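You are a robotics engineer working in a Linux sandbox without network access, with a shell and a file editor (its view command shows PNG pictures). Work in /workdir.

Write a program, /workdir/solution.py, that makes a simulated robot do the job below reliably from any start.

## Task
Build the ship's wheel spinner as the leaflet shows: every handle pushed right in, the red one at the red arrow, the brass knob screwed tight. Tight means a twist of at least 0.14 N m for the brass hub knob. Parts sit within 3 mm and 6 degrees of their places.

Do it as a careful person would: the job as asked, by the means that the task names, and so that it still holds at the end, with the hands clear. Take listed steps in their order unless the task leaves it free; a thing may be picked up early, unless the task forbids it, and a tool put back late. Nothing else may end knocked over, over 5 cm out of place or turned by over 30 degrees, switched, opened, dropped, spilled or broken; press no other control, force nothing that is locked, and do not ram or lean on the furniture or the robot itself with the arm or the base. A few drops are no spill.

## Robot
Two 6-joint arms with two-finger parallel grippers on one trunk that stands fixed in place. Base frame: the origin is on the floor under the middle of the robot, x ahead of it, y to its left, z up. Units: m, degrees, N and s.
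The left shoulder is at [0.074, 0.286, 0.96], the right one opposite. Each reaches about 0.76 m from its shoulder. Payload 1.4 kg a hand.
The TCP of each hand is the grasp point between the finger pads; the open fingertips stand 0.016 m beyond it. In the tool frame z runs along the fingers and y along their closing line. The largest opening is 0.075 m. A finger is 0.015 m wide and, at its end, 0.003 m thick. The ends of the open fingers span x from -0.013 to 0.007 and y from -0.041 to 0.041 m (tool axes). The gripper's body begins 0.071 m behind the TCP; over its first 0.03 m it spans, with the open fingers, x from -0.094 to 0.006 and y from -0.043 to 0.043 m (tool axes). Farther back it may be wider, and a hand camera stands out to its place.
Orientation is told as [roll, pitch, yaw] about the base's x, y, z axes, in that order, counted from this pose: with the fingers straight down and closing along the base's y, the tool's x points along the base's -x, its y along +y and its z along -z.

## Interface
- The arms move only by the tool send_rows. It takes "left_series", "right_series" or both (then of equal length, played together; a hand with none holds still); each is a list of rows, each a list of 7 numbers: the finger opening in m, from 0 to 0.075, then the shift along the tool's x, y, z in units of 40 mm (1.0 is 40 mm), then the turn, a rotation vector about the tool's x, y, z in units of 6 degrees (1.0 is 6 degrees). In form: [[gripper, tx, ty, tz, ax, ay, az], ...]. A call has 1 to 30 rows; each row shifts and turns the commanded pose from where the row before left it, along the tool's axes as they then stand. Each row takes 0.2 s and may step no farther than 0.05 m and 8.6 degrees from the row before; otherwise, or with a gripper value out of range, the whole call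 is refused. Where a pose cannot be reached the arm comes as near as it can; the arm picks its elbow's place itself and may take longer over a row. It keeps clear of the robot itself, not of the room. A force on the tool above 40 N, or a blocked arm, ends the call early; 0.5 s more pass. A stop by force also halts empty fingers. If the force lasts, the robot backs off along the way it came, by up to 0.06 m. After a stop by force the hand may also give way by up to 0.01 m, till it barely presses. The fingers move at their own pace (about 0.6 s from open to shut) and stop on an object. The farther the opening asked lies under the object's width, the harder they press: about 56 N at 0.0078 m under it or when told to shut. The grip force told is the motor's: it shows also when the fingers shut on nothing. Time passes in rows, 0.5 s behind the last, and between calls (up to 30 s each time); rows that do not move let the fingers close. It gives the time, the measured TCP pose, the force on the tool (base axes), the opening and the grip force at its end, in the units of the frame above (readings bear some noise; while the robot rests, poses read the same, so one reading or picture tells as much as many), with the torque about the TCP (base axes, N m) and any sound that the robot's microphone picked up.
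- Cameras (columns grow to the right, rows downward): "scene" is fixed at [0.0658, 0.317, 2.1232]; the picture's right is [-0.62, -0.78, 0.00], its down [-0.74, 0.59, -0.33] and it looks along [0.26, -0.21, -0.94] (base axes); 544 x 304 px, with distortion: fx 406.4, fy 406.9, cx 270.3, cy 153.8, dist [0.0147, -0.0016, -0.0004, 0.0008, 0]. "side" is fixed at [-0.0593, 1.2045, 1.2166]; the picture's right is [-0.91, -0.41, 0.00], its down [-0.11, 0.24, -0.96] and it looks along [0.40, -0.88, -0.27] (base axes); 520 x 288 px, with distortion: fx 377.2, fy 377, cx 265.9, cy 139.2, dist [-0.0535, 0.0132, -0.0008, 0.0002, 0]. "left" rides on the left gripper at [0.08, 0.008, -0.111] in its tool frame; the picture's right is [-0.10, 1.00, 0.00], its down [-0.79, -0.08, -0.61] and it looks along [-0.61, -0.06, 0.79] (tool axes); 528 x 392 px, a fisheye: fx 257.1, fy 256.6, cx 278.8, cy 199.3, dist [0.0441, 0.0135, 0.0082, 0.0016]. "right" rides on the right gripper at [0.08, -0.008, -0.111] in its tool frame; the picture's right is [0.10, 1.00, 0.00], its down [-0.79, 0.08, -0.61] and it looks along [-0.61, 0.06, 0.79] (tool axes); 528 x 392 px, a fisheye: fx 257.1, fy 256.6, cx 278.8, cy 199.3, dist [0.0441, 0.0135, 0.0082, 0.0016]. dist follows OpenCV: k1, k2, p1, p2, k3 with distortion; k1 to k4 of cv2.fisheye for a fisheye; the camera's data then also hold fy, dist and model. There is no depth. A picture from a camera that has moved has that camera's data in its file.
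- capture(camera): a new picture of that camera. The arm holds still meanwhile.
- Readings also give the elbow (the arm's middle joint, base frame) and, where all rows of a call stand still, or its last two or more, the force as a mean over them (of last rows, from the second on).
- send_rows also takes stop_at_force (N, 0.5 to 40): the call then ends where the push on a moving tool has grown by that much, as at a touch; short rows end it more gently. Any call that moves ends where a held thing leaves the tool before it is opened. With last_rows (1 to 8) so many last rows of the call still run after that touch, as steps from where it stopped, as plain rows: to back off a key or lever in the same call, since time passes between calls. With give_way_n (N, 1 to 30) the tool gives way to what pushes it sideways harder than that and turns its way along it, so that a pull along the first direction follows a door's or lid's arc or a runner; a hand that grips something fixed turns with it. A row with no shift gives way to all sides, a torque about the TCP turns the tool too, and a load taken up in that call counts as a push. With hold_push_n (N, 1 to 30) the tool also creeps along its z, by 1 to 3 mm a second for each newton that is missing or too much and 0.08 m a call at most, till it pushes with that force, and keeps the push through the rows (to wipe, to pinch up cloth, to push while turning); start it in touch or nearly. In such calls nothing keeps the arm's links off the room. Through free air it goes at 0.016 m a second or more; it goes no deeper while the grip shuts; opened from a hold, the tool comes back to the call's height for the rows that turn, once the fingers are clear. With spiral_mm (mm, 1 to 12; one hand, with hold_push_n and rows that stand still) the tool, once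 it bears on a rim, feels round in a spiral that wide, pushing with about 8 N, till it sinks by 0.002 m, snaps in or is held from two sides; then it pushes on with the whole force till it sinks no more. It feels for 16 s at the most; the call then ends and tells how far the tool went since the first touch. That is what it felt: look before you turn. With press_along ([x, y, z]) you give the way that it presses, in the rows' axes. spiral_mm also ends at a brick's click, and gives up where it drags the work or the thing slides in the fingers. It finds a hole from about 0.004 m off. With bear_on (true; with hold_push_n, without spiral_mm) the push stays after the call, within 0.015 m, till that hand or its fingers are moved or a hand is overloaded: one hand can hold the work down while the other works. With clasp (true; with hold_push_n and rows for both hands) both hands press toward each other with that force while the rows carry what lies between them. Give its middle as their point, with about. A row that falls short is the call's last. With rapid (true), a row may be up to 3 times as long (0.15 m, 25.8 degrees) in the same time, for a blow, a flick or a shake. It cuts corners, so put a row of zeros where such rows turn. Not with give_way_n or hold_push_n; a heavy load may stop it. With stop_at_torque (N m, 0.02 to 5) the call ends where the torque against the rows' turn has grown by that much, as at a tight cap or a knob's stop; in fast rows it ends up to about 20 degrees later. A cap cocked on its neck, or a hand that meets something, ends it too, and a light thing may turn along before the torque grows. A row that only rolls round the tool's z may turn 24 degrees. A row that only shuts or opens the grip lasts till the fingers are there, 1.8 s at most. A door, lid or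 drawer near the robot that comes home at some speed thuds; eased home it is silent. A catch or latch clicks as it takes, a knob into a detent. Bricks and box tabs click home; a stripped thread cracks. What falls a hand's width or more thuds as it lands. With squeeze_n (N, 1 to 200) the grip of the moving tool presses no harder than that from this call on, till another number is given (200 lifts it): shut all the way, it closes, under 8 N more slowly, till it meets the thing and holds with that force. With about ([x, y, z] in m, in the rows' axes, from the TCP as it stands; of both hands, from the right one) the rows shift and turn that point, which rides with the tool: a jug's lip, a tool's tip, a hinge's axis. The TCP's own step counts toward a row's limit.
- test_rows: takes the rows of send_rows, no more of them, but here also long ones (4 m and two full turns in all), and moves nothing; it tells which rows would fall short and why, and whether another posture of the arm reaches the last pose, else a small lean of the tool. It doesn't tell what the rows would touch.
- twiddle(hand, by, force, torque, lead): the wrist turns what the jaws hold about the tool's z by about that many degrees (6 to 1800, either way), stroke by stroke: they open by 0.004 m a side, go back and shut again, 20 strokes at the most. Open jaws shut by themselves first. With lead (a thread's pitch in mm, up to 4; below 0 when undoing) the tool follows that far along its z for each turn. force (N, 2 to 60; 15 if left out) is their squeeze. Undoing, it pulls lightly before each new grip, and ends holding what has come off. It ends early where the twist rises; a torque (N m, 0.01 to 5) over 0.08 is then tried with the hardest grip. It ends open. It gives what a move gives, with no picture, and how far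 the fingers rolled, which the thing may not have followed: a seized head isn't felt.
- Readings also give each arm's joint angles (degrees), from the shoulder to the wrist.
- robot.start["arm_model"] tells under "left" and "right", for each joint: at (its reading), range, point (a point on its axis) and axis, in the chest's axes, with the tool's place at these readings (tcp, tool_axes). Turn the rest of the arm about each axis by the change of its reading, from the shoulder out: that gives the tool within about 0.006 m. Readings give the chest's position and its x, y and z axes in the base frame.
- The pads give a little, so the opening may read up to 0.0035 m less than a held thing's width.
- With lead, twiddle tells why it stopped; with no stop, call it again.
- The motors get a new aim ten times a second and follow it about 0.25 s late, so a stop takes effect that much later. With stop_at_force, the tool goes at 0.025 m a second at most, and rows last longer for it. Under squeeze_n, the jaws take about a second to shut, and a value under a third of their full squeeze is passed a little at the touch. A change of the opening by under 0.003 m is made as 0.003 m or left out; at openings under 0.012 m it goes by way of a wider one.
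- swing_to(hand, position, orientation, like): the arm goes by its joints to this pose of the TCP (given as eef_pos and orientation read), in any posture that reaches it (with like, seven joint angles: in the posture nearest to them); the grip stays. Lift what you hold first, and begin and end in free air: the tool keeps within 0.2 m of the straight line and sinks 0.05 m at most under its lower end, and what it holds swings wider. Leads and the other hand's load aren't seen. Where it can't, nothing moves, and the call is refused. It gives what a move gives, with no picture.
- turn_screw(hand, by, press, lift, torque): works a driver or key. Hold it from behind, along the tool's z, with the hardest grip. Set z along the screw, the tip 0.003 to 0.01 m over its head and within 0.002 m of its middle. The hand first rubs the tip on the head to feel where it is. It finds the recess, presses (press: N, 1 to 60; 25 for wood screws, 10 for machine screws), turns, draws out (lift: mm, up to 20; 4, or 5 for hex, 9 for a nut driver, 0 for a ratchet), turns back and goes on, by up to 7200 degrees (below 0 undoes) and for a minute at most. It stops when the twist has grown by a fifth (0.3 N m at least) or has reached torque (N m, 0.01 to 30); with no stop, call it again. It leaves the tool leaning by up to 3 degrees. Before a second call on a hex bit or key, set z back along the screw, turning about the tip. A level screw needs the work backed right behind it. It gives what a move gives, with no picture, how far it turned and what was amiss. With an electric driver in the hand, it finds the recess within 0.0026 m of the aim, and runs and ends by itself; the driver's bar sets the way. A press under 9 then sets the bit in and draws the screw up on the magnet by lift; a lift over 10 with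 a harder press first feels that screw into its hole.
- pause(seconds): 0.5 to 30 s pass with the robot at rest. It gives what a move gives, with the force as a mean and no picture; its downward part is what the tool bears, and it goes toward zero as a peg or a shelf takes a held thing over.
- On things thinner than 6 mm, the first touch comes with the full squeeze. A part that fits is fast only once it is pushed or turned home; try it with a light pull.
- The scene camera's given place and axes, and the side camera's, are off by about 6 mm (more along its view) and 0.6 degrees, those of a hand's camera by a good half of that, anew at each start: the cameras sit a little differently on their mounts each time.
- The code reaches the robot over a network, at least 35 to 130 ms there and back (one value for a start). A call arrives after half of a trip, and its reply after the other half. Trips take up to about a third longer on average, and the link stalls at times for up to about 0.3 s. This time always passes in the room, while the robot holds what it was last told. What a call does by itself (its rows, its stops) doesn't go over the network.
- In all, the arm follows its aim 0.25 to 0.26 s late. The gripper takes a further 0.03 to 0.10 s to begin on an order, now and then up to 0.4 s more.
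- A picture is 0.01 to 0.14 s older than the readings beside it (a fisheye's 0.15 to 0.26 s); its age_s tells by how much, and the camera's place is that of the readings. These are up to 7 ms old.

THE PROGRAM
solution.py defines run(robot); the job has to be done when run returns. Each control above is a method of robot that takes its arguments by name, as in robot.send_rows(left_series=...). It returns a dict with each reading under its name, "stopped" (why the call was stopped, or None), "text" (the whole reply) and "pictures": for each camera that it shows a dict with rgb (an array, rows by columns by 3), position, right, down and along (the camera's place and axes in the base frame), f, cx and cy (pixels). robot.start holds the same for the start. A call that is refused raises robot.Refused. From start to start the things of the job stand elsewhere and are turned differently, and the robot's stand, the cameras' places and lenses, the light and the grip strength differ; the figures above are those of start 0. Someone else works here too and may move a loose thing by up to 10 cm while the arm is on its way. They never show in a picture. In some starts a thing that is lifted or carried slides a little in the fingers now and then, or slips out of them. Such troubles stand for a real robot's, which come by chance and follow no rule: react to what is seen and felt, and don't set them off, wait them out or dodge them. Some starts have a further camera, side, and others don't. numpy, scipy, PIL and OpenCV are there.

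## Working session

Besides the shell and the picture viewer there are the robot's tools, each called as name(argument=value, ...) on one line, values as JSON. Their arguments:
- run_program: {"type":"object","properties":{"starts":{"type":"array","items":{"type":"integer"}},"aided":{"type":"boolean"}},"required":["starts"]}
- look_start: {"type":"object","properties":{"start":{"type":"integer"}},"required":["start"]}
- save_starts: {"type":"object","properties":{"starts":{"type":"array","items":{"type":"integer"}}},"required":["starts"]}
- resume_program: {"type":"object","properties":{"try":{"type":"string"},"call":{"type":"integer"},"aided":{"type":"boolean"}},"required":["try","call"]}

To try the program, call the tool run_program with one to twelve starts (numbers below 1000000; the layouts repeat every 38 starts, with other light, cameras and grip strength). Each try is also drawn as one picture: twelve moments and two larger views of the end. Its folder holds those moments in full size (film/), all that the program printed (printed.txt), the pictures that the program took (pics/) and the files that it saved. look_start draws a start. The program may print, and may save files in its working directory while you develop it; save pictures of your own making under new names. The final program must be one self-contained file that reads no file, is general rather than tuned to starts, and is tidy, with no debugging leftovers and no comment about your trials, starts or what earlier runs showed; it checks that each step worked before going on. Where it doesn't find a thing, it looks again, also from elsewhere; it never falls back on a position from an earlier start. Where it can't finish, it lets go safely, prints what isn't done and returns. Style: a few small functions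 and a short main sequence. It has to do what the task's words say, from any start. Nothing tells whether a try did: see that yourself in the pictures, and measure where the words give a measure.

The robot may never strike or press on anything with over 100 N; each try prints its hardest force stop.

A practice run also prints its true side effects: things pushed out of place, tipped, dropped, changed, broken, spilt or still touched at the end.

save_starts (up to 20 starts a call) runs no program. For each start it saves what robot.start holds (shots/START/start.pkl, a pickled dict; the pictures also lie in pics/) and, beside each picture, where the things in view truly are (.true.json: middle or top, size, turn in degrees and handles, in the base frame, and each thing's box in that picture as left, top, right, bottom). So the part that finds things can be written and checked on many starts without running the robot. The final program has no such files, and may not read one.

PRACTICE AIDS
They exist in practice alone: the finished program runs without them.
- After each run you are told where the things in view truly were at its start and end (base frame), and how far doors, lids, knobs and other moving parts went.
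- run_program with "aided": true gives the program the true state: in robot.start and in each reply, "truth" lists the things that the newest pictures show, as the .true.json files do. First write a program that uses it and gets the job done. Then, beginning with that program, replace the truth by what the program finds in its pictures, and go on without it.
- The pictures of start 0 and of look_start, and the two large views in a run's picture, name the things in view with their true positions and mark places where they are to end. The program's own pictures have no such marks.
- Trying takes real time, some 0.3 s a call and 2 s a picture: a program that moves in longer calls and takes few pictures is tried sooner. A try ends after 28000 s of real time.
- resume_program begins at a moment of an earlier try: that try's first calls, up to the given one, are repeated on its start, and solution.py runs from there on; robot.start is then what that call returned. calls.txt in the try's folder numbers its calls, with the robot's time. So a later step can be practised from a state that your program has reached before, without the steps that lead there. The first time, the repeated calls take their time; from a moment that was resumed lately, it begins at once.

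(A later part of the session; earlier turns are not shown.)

```bash
cd /workdir; cmp solution.py solution_068.py && echo same; cat chk.py; python3 chk.py <<'E'
296 472 143 -70 506 47 537 220 372 161 572 124 439 238 406 66
264 496 146 -74 524 49 566 219 397 169 594 121 467 243 426 73
305 435 218 -67 474 124 496 298 334 232 535 205 396 311 373 138
306 486 97 -82 501 -4 566 160 392 136 581 60 471 197 407 34
307 375 105 -69 412 11 437 184 275 119 475 91 337 199 312 26
308 444 173 -68 483 79 506 254 344 186 545 160 406 267 383 93
309 467 140 -72 499 43 535 215 369 162 566 120 435 236 400 65
310 551 52 -84 560 -49 635 111 459 95 643 10 543 154 470 -7
311 492 210 -67 531 117 553 291 391 221 592 197 451 302 431 129
312 423 226 -66 466 134 483 309 323 236 525 216 381 318 365 143
313 462 170 -68 500 76 525 250 362 185 562 156 425 264 399 91
314 541 208 -72 573 113 608 284 442 230 640 188 510 305 473 134
E
ls runs | tail -30; ls runs/068_start311; cat runs/068_start311/printed.txt; wc -l src/*
```

```text
same
import sys, numpy as np
# chk.py: lines "start axle_x axle_y wheel_yaw red_x red_y x y x y ..."
for l in sys.stdin:
    v = l.split()
    if not v: continue
    s, n = v[0], np.array(v[1:], float); c, yw, H = n[:2], n[2], n[3:].reshape(-1, 2) - n[:2]
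    a = np.degrees(np.arctan2(H[:, 1], H[:, 0]))
    print(s, 'r', np.hypot(*H.T).round(1), 'red-arrow', round((a[0] - yw + 180) % 360 - 180, 1), 'holes', sorted(int(round((x - yw) / 60)) % 6 for x in a))
296 r [101.8 100.8 101.6 101.8 100.6 101.4] red-arrow -0.5 holes [0, 1, 2, 3, 4, 5]
264 r [101.  101.1 101.6 101.1 101.2 101.1] red-arrow 0.1 holes [0, 1, 2, 3, 4, 5]
305 r [101.8 100.6 102.  100.8 100.8 101.2] red-arrow -0.5 holes [0, 1, 2, 3, 4, 5]
306 r [102.1 101.8 101.8 102.  101.1 101. ] red-arrow 0.4 holes [0, 1, 2, 3, 4, 5]
307 r [101.  100.4 101.  101.  101.4 101. ] red-arrow 0.5 holes [0, 1, 2, 3, 4, 5]
308 r [101.8 102.  100.8 101.8 101.4 100.6] red-arrow 0.5 holes [0, 1, 2, 3, 4, 5]
309 r [102.1 101.2 100.4 101.  101.2 100.6] red-arrow 0.3 holes [0, 1, 2, 3, 4, 5]
310 r [101.4 102.6 101.6 101.1 102.3 100.2] red-arrow -0.9 holes [0, 1, 2, 3, 4, 5]
311 r [100.8 101.4 101.6 100.8 100.7 101.4] red-arrow -0.2 holes [0, 1, 2, 3, 4, 5]
312 r [101.6 102.4 100.5 102.5 101.1 101.3] red-arrow 1.1 holes [0, 1, 2, 3, 4, 5]
313 r [101.4 101.8 101.1 101.  101.  101. ] red-arrow 0.0 holes [0, 1, 2, 3, 4, 5]
314 r [100.2 101.3 101.4 101.  101.8 100.5] red-arrow 0.6 holes [0, 1, 2, 3, 4, 5]
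063_start303
063_start304
064_start296
065_start13
065_start26
065_start3
065_start8
066_start1
066_start2
066_start4
066_start5
066_start6
066_start7
067_start21
067_start4
067_start5
067_start7
067_start9
068_start264
068_start296
068_start305
068_start306
068_start307
068_start308
068_start309
068_start310
068_start311
068_start312
068_start313
068_start314
calls.txt
film
film.png
pics
printed.txt
solution.py
   96 src/a_geom.py
   47 src/b_view.py
  153 src/c_fit.py
  114 src/d_models.py
  138 src/e_search.py
  163 src/f_hand.py
  287 src/g_job.py
  293 src/h_knob.py
  327 src/i_handles.py
 1618 total
```

View /workdir/runs/068_start311/film.png

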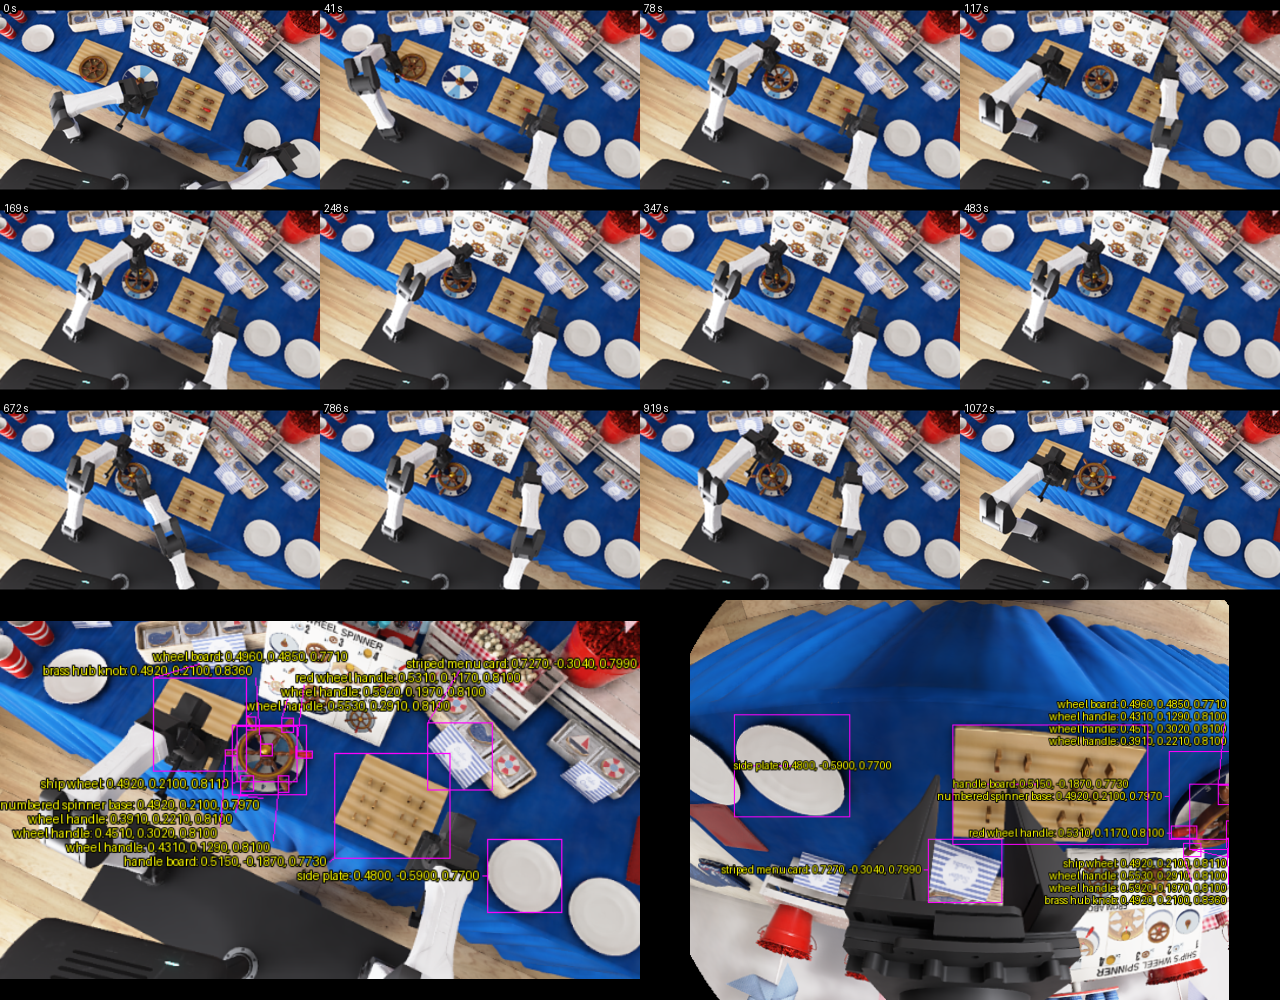

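```bash
cd /workdir; cat src/h_knob.py
```

```text
# ---------------------------------------------------------------- the knob

KNOB_WIDTH, SKEWED_WIDTH, KNOB_OPENING = 0.0305, 0.0316, 0.048
KNOB_MIDDLE = 0.012 * Z
QUARTER_TURN = (-38, 50)                       # from lean to lean, with the hand's body and camera clear of a board
ON_THREAD, SCREWED_DOWN = 0.0555, 0.048        # the knob's foot over the disc
ON_AXIS = [0.0001, 0.0001, 0.003, 0, 0, 0]


def knob_grip(knob, heading, lean):
    return held_pose(knob[:3, 3] + KNOB_MIDDLE, heading, lean) @ shift(z=-0.01)


def on_axle(job, height):
    return shift(*job.base[:2, 3], DISC_TOP + height)


def ground(job, T):
    """The height of what lies under a place."""
    if any(np.all(abs(apply(inv(board), T[:3, 3])[:2]) < (0.12, 0.135)) for board in (job.board, job.wheel_board)):
        return BOARD_TOP
    return DISC_TOP if apart(T, job.base) < 0.112 else TABLE


def see_board(job, hand, view):
    """Finds the handle board, and levels the hand by it."""
    board = sight(view, BOARD, job.board)
    if board is not None:
        job.board = hand.level(view, board, BOARD_TOP)
    return board is not None


def see_wheel_board(job, hand, view):
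    """Finds the board that the wheel lay on, and levels the hand by it."""
    board = sight(view, BOARD, job.wheel_board)
    if board is not None:
        job.wheel_board = hand.level(view, board, BOARD_TOP)
    return board is not None


def landmarks(job, place):
    """The ways to level a hand near a place, the better one first."""
    if apart(place, job.wheel_board) < 0.15:
        return see_wheel_board, see_spinner
    by_board = ground(job, place) == BOARD_TOP or apart(place, job.base) > 0.25
    return (see_board, see_spinner) if by_board else (see_spinner, see_board)


def along_sight(camera, T, height):
    """Slides a pose along a camera's line of sight to a height."""
    ray = (T - camera)[:3, 3]
    return shift(*ray * (height - T[2, 3]) / ray[2]) @ T


def see_knob(job, view):
    """Finds the loose knob and what it rests on. After a failure it is sought lying on its side too."""
    found = []
    for part in (KNOB, TIPPED_KNOB) if job.failures else (KNOB,):
        T = sight(view, part, job.knob, 0.15)
        if T is not None:
            T, share = track(view, part, along_sight(view.pose, T, ground(job, T)))
            if part is TIPPED_KNOB:
                found.append((share / 1.3, T, "side"))
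            else:
                found.append((share, T, "head" if shows_hole(view, T) else "foot"))
    if found:
        _, job.knob, job.knob_rests = max(found, key=lambda way: way[0])
        say('  knob', job.knob_rests, [round(float(f[0]), 2) for f in found], desc(job.knob), truly('brass'))
    return bool(found)


def find_knob(job, hand, from_here=True):
    for view in views(hand, job.knob, from_here):
        if any(see(job, hand, view) for see in landmarks(job, job.knob)) and see_knob(job, view):
            return job.knob
    raise Failed("the knob is not to be seen")


def knob_heading(job, hand, lean):
    """A heading with room for the fingers: along the axis of a knob on its side, else another after each failure."""
    along_axis = wrap(yaw(job.knob) - hand.bearing(job.knob), 180)
    best, weight = (along_axis, 0.25) if job.knob_rests == "side" else ((0, 40, -40)[job.failures % 3], 0.05)

    def poses(aside):
        return [(hand, above(knob_grip(job.knob, hand.bearing(job.knob) + aside, lean), h)) for h in (0, 0.07)]

    def cost(aside):
        fingers = apply(poses(aside)[0][1], list(product((-0.02, -0.007, 0.006), (-0.029, 0.029), [0])))
        x, y, _ = np.vstack([apply(inv(job.board @ cradle), fingers) for cradle in CRADLES]).T
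        room = min(*np.hypot(np.maximum(abs(x) - 0.02, 0), y) - 0.012, *np.hypot(*(fingers - job.base[:3, 3]).T[:2]) - 0.112)
        return weight * abs(aside - best) - 1500 * min(room, 0.008)

    return hand.bearing(job.knob) + easiest(range(-90, 91, 10), poses, cost)


def pick_knob(job, hand, lean):
    hand.opening = KNOB_OPENING
    for _ in range(3):
        heading = knob_heading(job, hand, lean)
        say('heading', round(heading - hand.bearing(job.knob)))
        approach(hand, job.knob, lambda T: knob_grip(T, heading, lean), lambda _: find_knob(job, hand), (0.07, 0.03))
        if abs(knob_heading(job, hand, lean) - heading) < 15:
            break
    take(hand, knob_grip(job.knob, heading, lean), SKEWED_WIDTH if job.knob_rests == "side" else KNOB_WIDTH)
    held = inv(hand.pose) @ track(hand.look(), KNOB, job.knob)[0]
    hand.held = shift(y=-held[1, 3]) @ held
    say('  held', desc(hand.held))


def set_knob_down(job, hand, spot, heading, lean):
    T = knob_grip(spot, heading, lean)
    way = apply(above(spot, 0.015), KNOB_MIDDLE) - apply(T @ hand.held, KNOB_MIDDLE)
    hand.travel(shift(*way) @ T, TABLE + 0.075)
    hand.push(-Z, 3, 14)
    job.knob = spot
    let_go(hand, KNOB_OPENING)


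def free_spot(job):
    """A clear place for both hands. It lies between the handle board and the base, where the table is sure to be."""
    footprints = np.vstack([apply(job.first_board, BOARD_SHAPE), apply(job.base, circle(0.112))])
    borders = ConvexHull(footprints[:, :2]).equations

    def room(spot):
        x, y, _ = abs(apply(inv(job.board), spot[:3, 3]))
        inside = -max(borders @ (*spot[:2, 3], 1))
        return min(apart(spot, job.base) - 0.112, np.hypot(max(x - 0.12, 0), max(y - 0.135, 0)), inside + 0.01, 0.05)

    def reach(spot):
        return max(apart(spot, shift(*hand.root)) for hand in (job.left, job.right))

    grid = product(np.arange(-0.115, 0, 0.005), np.arange(0, 0.3, 0.005))
    spots = [upright(job.first_board @ shift(x, y), TABLE) for x, y in grid]
    return max(spots, key=lambda spot: room(spot) - 0.05 * reach(spot))


def pass_knob(job):
    """The right hand sets the knob down where the left hand reaches it."""
    hand, spot = job.right, free_spot(job)
    lean = easiest(LEANS, lambda lean: [(hand, above(knob_grip(T, hand.bearing(T), lean), h))
                                        for T in (job.knob, spot) for h in (0, 0.07)], lambda lean: 0.1 * lean)
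    say('pass', lean, desc(spot))
    pick_knob(job, hand, lean)
    spot = free_spot(job)
    set_knob_down(job, hand, spot, 0 if job.knob_rests == "side" else hand.bearing(spot), lean)
    park(hand)


def stand_knob_up(job, lean):
    """Sets the held knob on the wheel's board and tips it, a quarter turn at a time, till it is seen to stand."""
    hand, (first, last) = job.left, QUARTER_TURN
    job.wheel_board = hand.level(*look_for(hand, BOARD, job.wheel_board, 0.2, False), BOARD_TOP)
    spot = job.wheel_board @ shift(-0.075, -0.015)
    heading = easiest(hand.bearing(spot) + np.arange(-110, -50, 5),
                      lambda way: [(hand, above(knob_grip(spot, way, a), h)) for a in QUARTER_TURN for h in (0, 0.07)],
                      lambda way: 0.05 * abs(way + 70))
    set_knob_down(job, hand, spot, heading, lean)
    for _ in range(5):
        approach(hand, spot, lambda T: knob_grip(T, heading, first), lambda _: find_knob(job, hand), (0.07, 0.045))
        if job.knob_rests == "foot":
            return pick_knob(job, hand, lean)
        take(hand, knob_grip(job.knob, heading, first) @ shift(0.003), KNOB_WIDTH)
        hand.held = inv(hand.pose) @ job.knob
        hand.move(above(hand.pose, 0.03), 0.01)
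        set_knob_down(job, hand, spot, heading, last)
    raise Failed("the knob does not stand up")


def fetch_knob(job, lean):
    """Gets the knob upright into the left hand, with the right hand's help where it lies too far off."""
    def left_reaches():
        return job.left.ease(above(knob_grip(job.knob, job.left.bearing(job.knob), lean), 0.05)) > 0

    if job.fallen is not None:
        job.knob, job.fallen = upright(job.fallen, TABLE), None
    finder, other = (job.left, job.right) if job.knob[1, 3] > job.base[1, 3] - 0.16 else (job.right, job.left)
    park(other)
    find_knob(job, finder, False)
    if left_reaches():
        park(job.right)
    else:
        park(job.left)
        pass_knob(job)
    pick_knob(job, job.left, lean)
    if job.failures:
        stand_knob_up(job, lean)


def see_held_knob(job):
    """Finds the base and the knob in the hand; returns the height of the knob's foot over the disc."""
    hand = job.left
    view = hand.look()
    if not see_spinner(job, hand, view.without(hand.pose @ hand.held, [KNOB_SHAPE])):
        raise Failed("the base is not to be seen under the knob")
    view.pose = hand.pose @ hand.mount
    knob, share = track(view, KNOB, hand.pose @ hand.held, ON_AXIS)
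    if share < 0.25:
        raise Failed("the knob is not to be seen in the hand")
    hand.held = inv(hand.pose) @ knob
    say('  over stud', round(share, 2), desc(shift(*-on_axle(job, 0)[:3, 3]) @ knob), truly('brass'))
    return knob[2, 3] - DISC_TOP


def start_knob(job, heading, lean):
    """Sets the held knob over the stud. Where it lands on the stud's top, that tells how far it is from the camera."""
    hand = job.left

    def aim(place):
        T = knob_grip(place, heading, lean)
        return shift(*(place - T @ hand.held)[:3, 3]) @ T

    for height in (0.025, 0.008):
        hand.travel(aim(on_axle(job, STUD_TOP + height)), CLEAR + 0.015)
        see_held_knob(job)
    for tries in range(24):
        place = on_axle(job, STUD_TOP + 0.004) @ shift(*0.0001 * tries * radial(137.5 * tries))
        for _ in range(12):
            hand.play(hand.line(aim(place)))
            if np.linalg.norm((hand.pose @ hand.held - place)[:3, 3] * (1, 1, 0.25)) < 0.0007:
                break
        say('  hover', desc(shift(*-place[:3, 3]) @ hand.pose @ hand.held))
        hand.push(-Z, 5, 8)
        height = see_held_knob(job)
        if height < STUD_TOP - 0.0025:
            job.knob, job.started, hand.held = on_axle(job, ON_THREAD), True, None
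            return
        on_top = along_sight(hand.pose @ hand.mount, hand.pose @ hand.held, DISC_TOP + min(STUD_TOP, height + 0.0005))
        hand.held = inv(hand.pose) @ on_top
    raise Failed("the knob does not go onto the stud")


def see_knob_on_stud(job):
    """Finds the base and the knob on the stud; returns the height of the knob's foot over the disc."""
    view = find_spinner(job, job.left)
    knob, share = track(view, KNOB, on_axle(job, job.knob[2, 3] - DISC_TOP), ON_AXIS)
    say('  knob height', round(share, 2), round(knob[2, 3] - DISC_TOP, 4), truly('brass'))
    if share < 0.25:
        job.started, job.fallen = False, job.base
        raise Failed("the knob is not on its stud")
    job.knob = knob
    return knob[2, 3] - DISC_TOP


def twist(job, degrees, torque):
    """Turns the gripped knob clockwise, drawing the base back to its home; tells whether the torque stopped it."""
    hand = job.left
    back = np.clip((job.home - job.base)[:2, 3], -0.005, 0.005) * degrees / 100
    hand.play([shift(*back * f) @ about(job.base, -degrees * f) @ hand.pose for f in np.linspace(0, 1, 21)[1:]],
              stop_at_torque=torque)
    say('twist', degrees, hand.stopped and hand.stopped[:50])
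    return bool(hand.stopped) and "torque" in hand.stopped


def screw_knob(job, heading, lean, swing):
    """Runs the knob down stroke by stroke. It is tight once it stalls the wrist or takes the base along."""
    hand, down, job.home = job.left, False, job.base
    for _ in range(80):
        if hand.opening > 0:
            if hand.miss(knob_grip(job.knob, heading, lean)) > 0.002:
                hand.move(knob_grip(job.knob, heading, lean), 0.002)
            hand.grip(0)
        facing = yaw(job.base)
        stalled = twist(job, 14, 0.3) if down else twist(job, 2 * swing, 0.2)
        hand.grip(KNOB_OPENING - 0.005)
        hand.move(knob_grip(job.knob, heading, lean), 0.004)
        height = see_knob_on_stud(job)
        resists = (stalled or wrap(facing - yaw(job.base)) > 4) and height < SCREWED_DOWN + 0.0015
        if resists and down:
            return
        down = resists or down and stalled
    raise Failed("the knob does not get tight")


def fit_knob(job):
    hand = job.left
    bearing = hand.bearing(job.base)
    lean, swing = easiest(
        product(LEANS, (30, 40, 50)),
        lambda way: [(hand, knob_grip(on_axle(job, h), bearing + a, way[0]))
                     for h in (0.045, 0.09) for a in (-way[1], way[1])],
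        lambda way: 0.2 * way[0] - 0.1 * way[1])
    say('lean, swing', lean, swing)
    if job.started:
        hand.opening = KNOB_OPENING
        approach(hand, job.knob, lambda T: knob_grip(T, bearing + swing, lean),
                 lambda _: on_axle(job, see_knob_on_stud(job)), [0.04])
    else:
        fetch_knob(job, lean)
        start_knob(job, bearing + swing, lean)
    screw_knob(job, bearing + swing, lean, swing)
    let_go(hand, KNOB_OPENING)
```

```bash
cd /workdir; cat src/i_handles.py
```

```text
# ---------------------------------------------------------------- the handles

HANDLE_WIDTH, HANDLE_OPENING = 0.0165, 0.038
HOME = PEG_TIP - COLLAR         # how deep a peg goes
PUSH = 8                        # N
REVERSED = turn(Z, 180)
IN_CRADLE = [0.002, 0.001, 0, 0, 0, 2]
IN_HOLE = [0.004, 0.0005, 0.0002, 0, 1, 3]


def handle_grip(handle, lean):
    return held_pose(apply(handle, (-0.0025, 0, 0)), yaw(handle), lean) @ shift(z=-0.009)


def in_hole(wheel, depth):
    """The pose of a handle whose peg is so deep in the hole on the wheel's x axis."""
    return wheel @ shift(RIM_OUT + PEG_TIP - depth, 0, -WHEEL_THICK / 2) @ turn(Z, 180)


def find_arrow(job):
    """Takes the hole at the red arrow as the one to work on."""
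    job.left.opening = OPEN
    for view in views(job.left, job.wheel, False):
        if see_spinner(job, job.left, view):
            marks = arrow_marks(view, job.wheel)
            say('marks', marks)
            if marks.max() > max(0.7, np.sort(marks)[-2] + 0.3):
                job.wheel = job.wheel @ turn(Z, 60 * np.argmax(marks))
                return
    raise Failed("the red arrow is not to be seen")


def turn_wheel(job, axle, degrees):
    """Turns the gripped wheel clockwise, drawing the base back where it has been pushed away from its home."""
    drift = (axle - job.home)[:2, 3]
    back = -unit(drift) * np.clip(1.4 * (np.linalg.norm(drift) - 0.012), 0, 0.016)
    say('drift', (drift * 1e3).round(1))
    path = [shift(*back * f) @ about(axle, -degrees * f) for f in np.linspace(0, 1, int(abs(degrees) / 6) + 2)[1:]]
    job.left.play([T @ job.left.pose for T in path])
    job.wheel = path[-1] @ job.wheel


def present_hole(job):
    """The left hand turns the hole toward the right arm, and then keeps hold of the rim."""
    hand = job.left
    for _ in range(8):
        hold = job.right.bearing(job.base) + 30
        left_to_go = (yaw(job.wheel) - hold - 150 + 25) % 360 - 25
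        angle = min(range(30, 360, 60), key=lambda a: abs(wrap(yaw(job.wheel) + a - hold - min(left_to_go, 48))))
        stroke = wrap(yaw(job.wheel) + angle - hold)
        lean = easiest(LEANS, lambda lean: [(hand, above(rim_grip(seat_of(job), hold + a, -1, lean), h))
                                            for a in (0, stroke) for h in (0, 0.045)], lambda lean: 0.1 * lean)
        say('present', round(left_to_go), round(stroke), lean)

        def see(_):
            find_spinner(job, hand)
            return upright(job.wheel, DISC_TOP + WHEEL_TOP)

        hand.opening = RIM_OPENING
        wheel = approach(hand, job.wheel, lambda T: rim_grip(T, angle, -1, lean), see, [0.045])
        take(hand, rim_grip(wheel, angle, -1, lean), RIM_WIDTH)
        turn_wheel(job, wheel, wrap(yaw(wheel) + angle - hold))
        if not see_spinner(job, hand, hand.look(), GRIPPED):
            raise Failed("the wheel is not to be seen in the hand")
        if abs(wrap(yaw(job.wheel) - hold - 150)) < 12:
            return
        let_go(hand, RIM_OPENING)
    raise Failed("the wheel does not turn")


def centred(held):
    """A handle's pose in the tool's axes, as the fingers line it up midway between them."""
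    x, y = unit(held[:3, 0] * [1, 0, 1]), Y * np.sign(held[1, 1])
    return pose(held[:3, 3] * [1, 0, 1], np.column_stack([x, y, np.cross(x, y)]))


def stray_handle(job, colour, place, from_here=True):
    """The handle of a colour that lies about nearest to a place, or None."""
    for view in views(job.right, place, from_here):
        if any([see(job, job.right, view) for see in landmarks(job, place)[::-1]]):
            view, found = view.without(job.wheel, WHEEL_SHAPES, 3), []
            for k in range(job.handles):
                view = view.without(in_hole(job.wheel @ turn(Z, -60 * (k + 1)), HOME), HANDLE_SHAPES, 4)
            for T in search(view, upright(place, BOARD_TOP + LYING), 0.17, HANDLE, 5):
                T = along_sight(view.pose, T, ground(job, T) + LYING)
                fits = [track(view, HANDLE, guess) for guess in (T, *(T @ shift(x) @ REVERSED for x in (-0.012, -0.024)))]
                T, share = max(fits, key=lambda fitted: fitted[1])
                say('    stray', round(share, 2), desc(T), handle_colour(view, T))
                if share > HANDLE.enough and handle_colour(view, T) == colour:
                    found.append(T)
            if found:
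                return min(found, key=lambda T: apart(T, place))


def lay_down(job, cradle):
    """Lays the held handle into a cradle."""
    hand = job.right
    gaze(hand, job.board)
    for height in (0.05, 0.02, 0.001):
        see_board(job, hand, hand.look())
        hand.travel(above(job.board @ cradle, height) @ inv(hand.held), CLEAR, 0.002)
    let_go(hand, HANDLE_OPENING)


def lay_back(job, colour, empty):
    """Finds a handle that lies about and lays it into one of the empty cradles."""
    hand = job.right

    def see(*places, from_here=True):
        for place in places:
            T = stray_handle(job, colour, place, from_here)
            if T is not None:
                return T
        raise Failed(f"no {colour} handle is to be seen")

    def cost(option):
        return 0.2 * abs(option[1] - 20) + 8 * (apart(handle @ option[0] @ shift(0.04), job.base) < RIM_OUT + 0.02)

    def grip_on(T):
        return above(handle_grip(T @ way, lean), 0.002)

    present_hole(job)
    stand_back(job.left)
    handle = see(in_hole(seat_of(job) @ turn(Z, hand.bearing(job.base) + 180), 0), job.board, from_here=False)
    way, lean, cradle = easiest(
        product((np.eye(4), REVERSED), (0, *LEANS), empty),
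        lambda o: [(hand, above(handle_grip(T @ o[0], o[1]), h)) for T in (handle, job.board @ o[2]) for h in (0, 0.05)],
        cost)
    say('lay back', desc(handle), yaw(way), lean)
    handle = approach(hand, handle, grip_on, see, (0.07, 0.035))
    take(hand, grip_on(handle), HANDLE_WIDTH)
    hand.held = centred(inv(hand.pose) @ handle)
    hand.move(above(hand.pose, 0.06), 0.01, 0.01)
    lay_down(job, cradle)


def in_cradle(view, T):
    """What a cradle at T holds: "red", "brown" or "none"; None if it is hidden or a handle lies awry in it."""
    colour, (_, share) = handle_colour(view, T), fit([Body(view, T, handle_model, IN_CRADLE)], (4, 3, 2, 2))[0]
    return colour if colour == "none" or share > 0.3 else None


def find_handle(job, colour):
    """A cradle that holds a handle of a colour."""
    job.right.opening = HANDLE_OPENING
    for _ in range(3):
        empty = {}
        for view in views(job.right, job.board @ shift(-0.03), False):
            if see_board(job, job.right, view):
                seen = [in_cradle(view, job.board @ cradle) for cradle in CRADLES]
                say('  cradles', seen)
                if colour in seen:
                    return CRADLES[seen.index(colour)]
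                empty.update({k: CRADLES[k] for k in range(6) if seen[k] == "none"})
        if empty:
            lay_back(job, colour, empty.values())
    raise Failed(f"no {colour} handle is to be had")


def handle_lean(job, handle):
    places = (handle, in_hole(seat_of(job) @ turn(Z, job.right.bearing(job.base) + 180), HOME + 0.01))
    return easiest(LEANS[2:], lambda lean: [(job.right, above(handle_grip(T, lean), h)) for T in places for h in (0, 0.05)]
                   + [(job.right, handle_grip(places[1], lean - 6))],
                   lambda lean: 0.3 * lean)


def pick_handle(job, colour, cradle):
    hand, lean = job.right, handle_lean(job, job.board @ cradle)
    say('handle lean', lean)

    def see(_):
        for view in views(hand, job.board):
            if see_board(job, hand, view) and handle_colour(view, job.board @ cradle) == colour:
                return job.board @ cradle
        raise Failed("a handle has left its cradle")

    def grip_on(T):
        return handle_grip(T @ shift(0.0012 * min(job.failures, 2)), lean)

    handle = approach(hand, job.board @ cradle, grip_on, see, (0.06, 0.025))
    take(hand, grip_on(handle), HANDLE_WIDTH)
    hand.held = centred(inv(hand.pose) @ handle)
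    say('  held', desc(hand.held))
    hand.move(above(hand.pose, 0.025), 0.01, 0.008)


def see_held_handle(job, gripped):
    """Finds the hole and the handle in the hand; returns the peg's tip in the axes of the hole."""
    hand = job.right
    view = hand.look()
    handle, share = track(view, HELD_HANDLE, hand.pose @ gripped)
    say('    in hand', round(share, 2), desc(inv(gripped) @ inv(hand.pose) @ handle))
    if share > 0.35:
        hand.held = inv(hand.pose) @ handle
    if not see_spinner(job, hand, view.without(hand.pose @ hand.held, HANDLE_SHAPES, 1), FIXED):
        raise Failed("the base is not to be seen under the handle")
    tip = apply(inv(in_hole(job.wheel, 0)) @ hand.pose @ hand.held, (PEG_TIP, 0, 0)) - PEG_TIP * X
    say('  tip', (tip * 1e3).round(1), truly_in())
    return tip


def try_hole(job, gripped, aside):
    """Aims the peg a little aside of the hole's middle and pushes; tells whether it went in."""
    hand = job.right
    for depth, within in ((-0.015, 0.003), (-0.003, 0.0008)):
        for _ in range(6):
            hand.move(in_hole(job.wheel, depth) @ shift(0, *aside) @ inv(hand.held), within, 0.01)
            if np.hypot(*(see_held_handle(job, gripped)[1:] - aside) * (1, 0.7)) < within:
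                break
    for force in (PUSH, PUSH + 2):
        hand.push(in_hole(job.wheel, 0)[:3, 0], force, 12)
        depth, _, rise = see_held_handle(job, gripped)
        say('pushed', force, round(depth * 1e3, 1), round(rise * 1e3, 1))
        if depth < 0.0025 or rise < -0.012:
            return False
        if depth > HOME - 0.0025:
            break
    return depth > HOME - 0.005


def insert_handle(job):
    """The peg is aimed high, since it slides down under the push, and differently each time that it meets the rim."""
    hand, gripped = job.right, job.right.held
    hand.travel(above(in_hole(job.wheel, -0.04), 0.015) @ inv(gripped), TABLE + 0.075)
    see_held_handle(job, gripped)
    for aside in ((0, 2), (0, 2), (-1.2, 2.2), (1.2, 2.2), (0, 3.5), (0, 0)):
        try:
            if try_hole(job, gripped, np.array(aside) / 1000):
                job.started, hand.held = True, None
                return
        finally:
            if hand.held is not None:
                hand.move(in_hole(job.wheel, -0.02) @ inv(hand.held), 0.005, 0.008)
        see_spinner(job, job.left, job.left.look(), GRIPPED)
        see_held_handle(job, gripped)
    raise Failed("a handle does not go into its hole")


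def handle_depth(job, view):
    """How deep a handle is seen in the hole, or None."""
    handle, share = max((track(view, HANDLE, in_hole(job.wheel, depth), IN_HOLE) for depth in (HOME, HOME / 2)),
                        key=lambda found: found[1])
    depth = (inv(in_hole(job.wheel, 0)) @ handle)[0, 3]
    say('  depth', round(share, 2), round(depth * 1e3, 1), truly_in())
    return depth if share > 0.35 else None


def push_again(job):
    """Takes hold of a handle that stands proud, and pushes harder than before."""
    hand, lean = job.right, handle_lean(job, in_hole(job.wheel, HOME))
    hand.opening = HANDLE_OPENING
    hand.travel(above(handle_grip(in_hole(job.wheel, HOME), lean), 0.045), CLEAR, 0.006)
    view = hand.look()
    depth = handle_depth(job, view) if see_spinner(job, hand, view, FIXED) else None
    if depth is not None:
        take(hand, handle_grip(in_hole(job.wheel, depth), lean), HANDLE_WIDTH)
        hand.push(in_hole(job.wheel, 0)[:3, 0], PUSH + 4 * job.failures, 10)


def check_handle(job):
    """Looks from above whether the handle is right in."""
    job.left.opening = OPEN
    for view in views(job.left, job.wheel, False):
        depth = handle_depth(job, view) if see_spinner(job, job.left, view) else None
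        if depth is not None and depth < HOME - 0.0002 - 0.0004 * min(job.failures, 3):
            raise Failed("a handle is not right in")
        if depth is not None:
            return
    job.started = False
    raise Failed("a handle is not in its hole")


def fit_handle(job):
    if job.started:
        present_hole(job)
        push_again(job)
    else:
        colour = "brown" if job.handles else "red"
        cradle = find_handle(job, colour)
        present_hole(job)
        pick_handle(job, colour, cradle)
        try:
            insert_handle(job)
        finally:
            if job.right.held is not None:
                lay_down(job, cradle)
    let_go(job.right, HANDLE_OPENING)
    gaze(job.right, job.board @ shift(-0.03))
    let_go(job.left, RIM_OPENING)
    check_handle(job)
    job.wheel, job.handles = job.wheel @ turn(Z, 60), job.handles + 1


# ---------------------------------------------------------------- the job

def attempt(job, step):
    """Does a step; where it fails, the hands let go and stand back, and it is tried again."""
    job.fallen, job.started, job.failures = None, False, 0
    while True:
        try:
            say('==', step.__name__)
            return step(job)
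        except Failed as why:
            say('FAILED', step.__name__, why)
            if isinstance(why, Slipped):
                job.fallen = why.place
            stand_back(job.right)
            stand_back(job.left)
            job.failures += 1
            if job.failures == 6:
                raise
            print(f"Trying again, because {why}.")


def run(robot):
    job = Job(robot)
    steps = [survey, mount_wheel, fit_knob, find_arrow] + [fit_handle] * 6
    try:
        while steps:
            attempt(job, steps[0])
            del steps[0]
    except Failed as why:
        print(f"Giving up, because {why}. Not done:", ", ".join(step.__name__.replace("_", " ") for step in steps))
    stand_back(job.right)
    stand_back(job.left)
```

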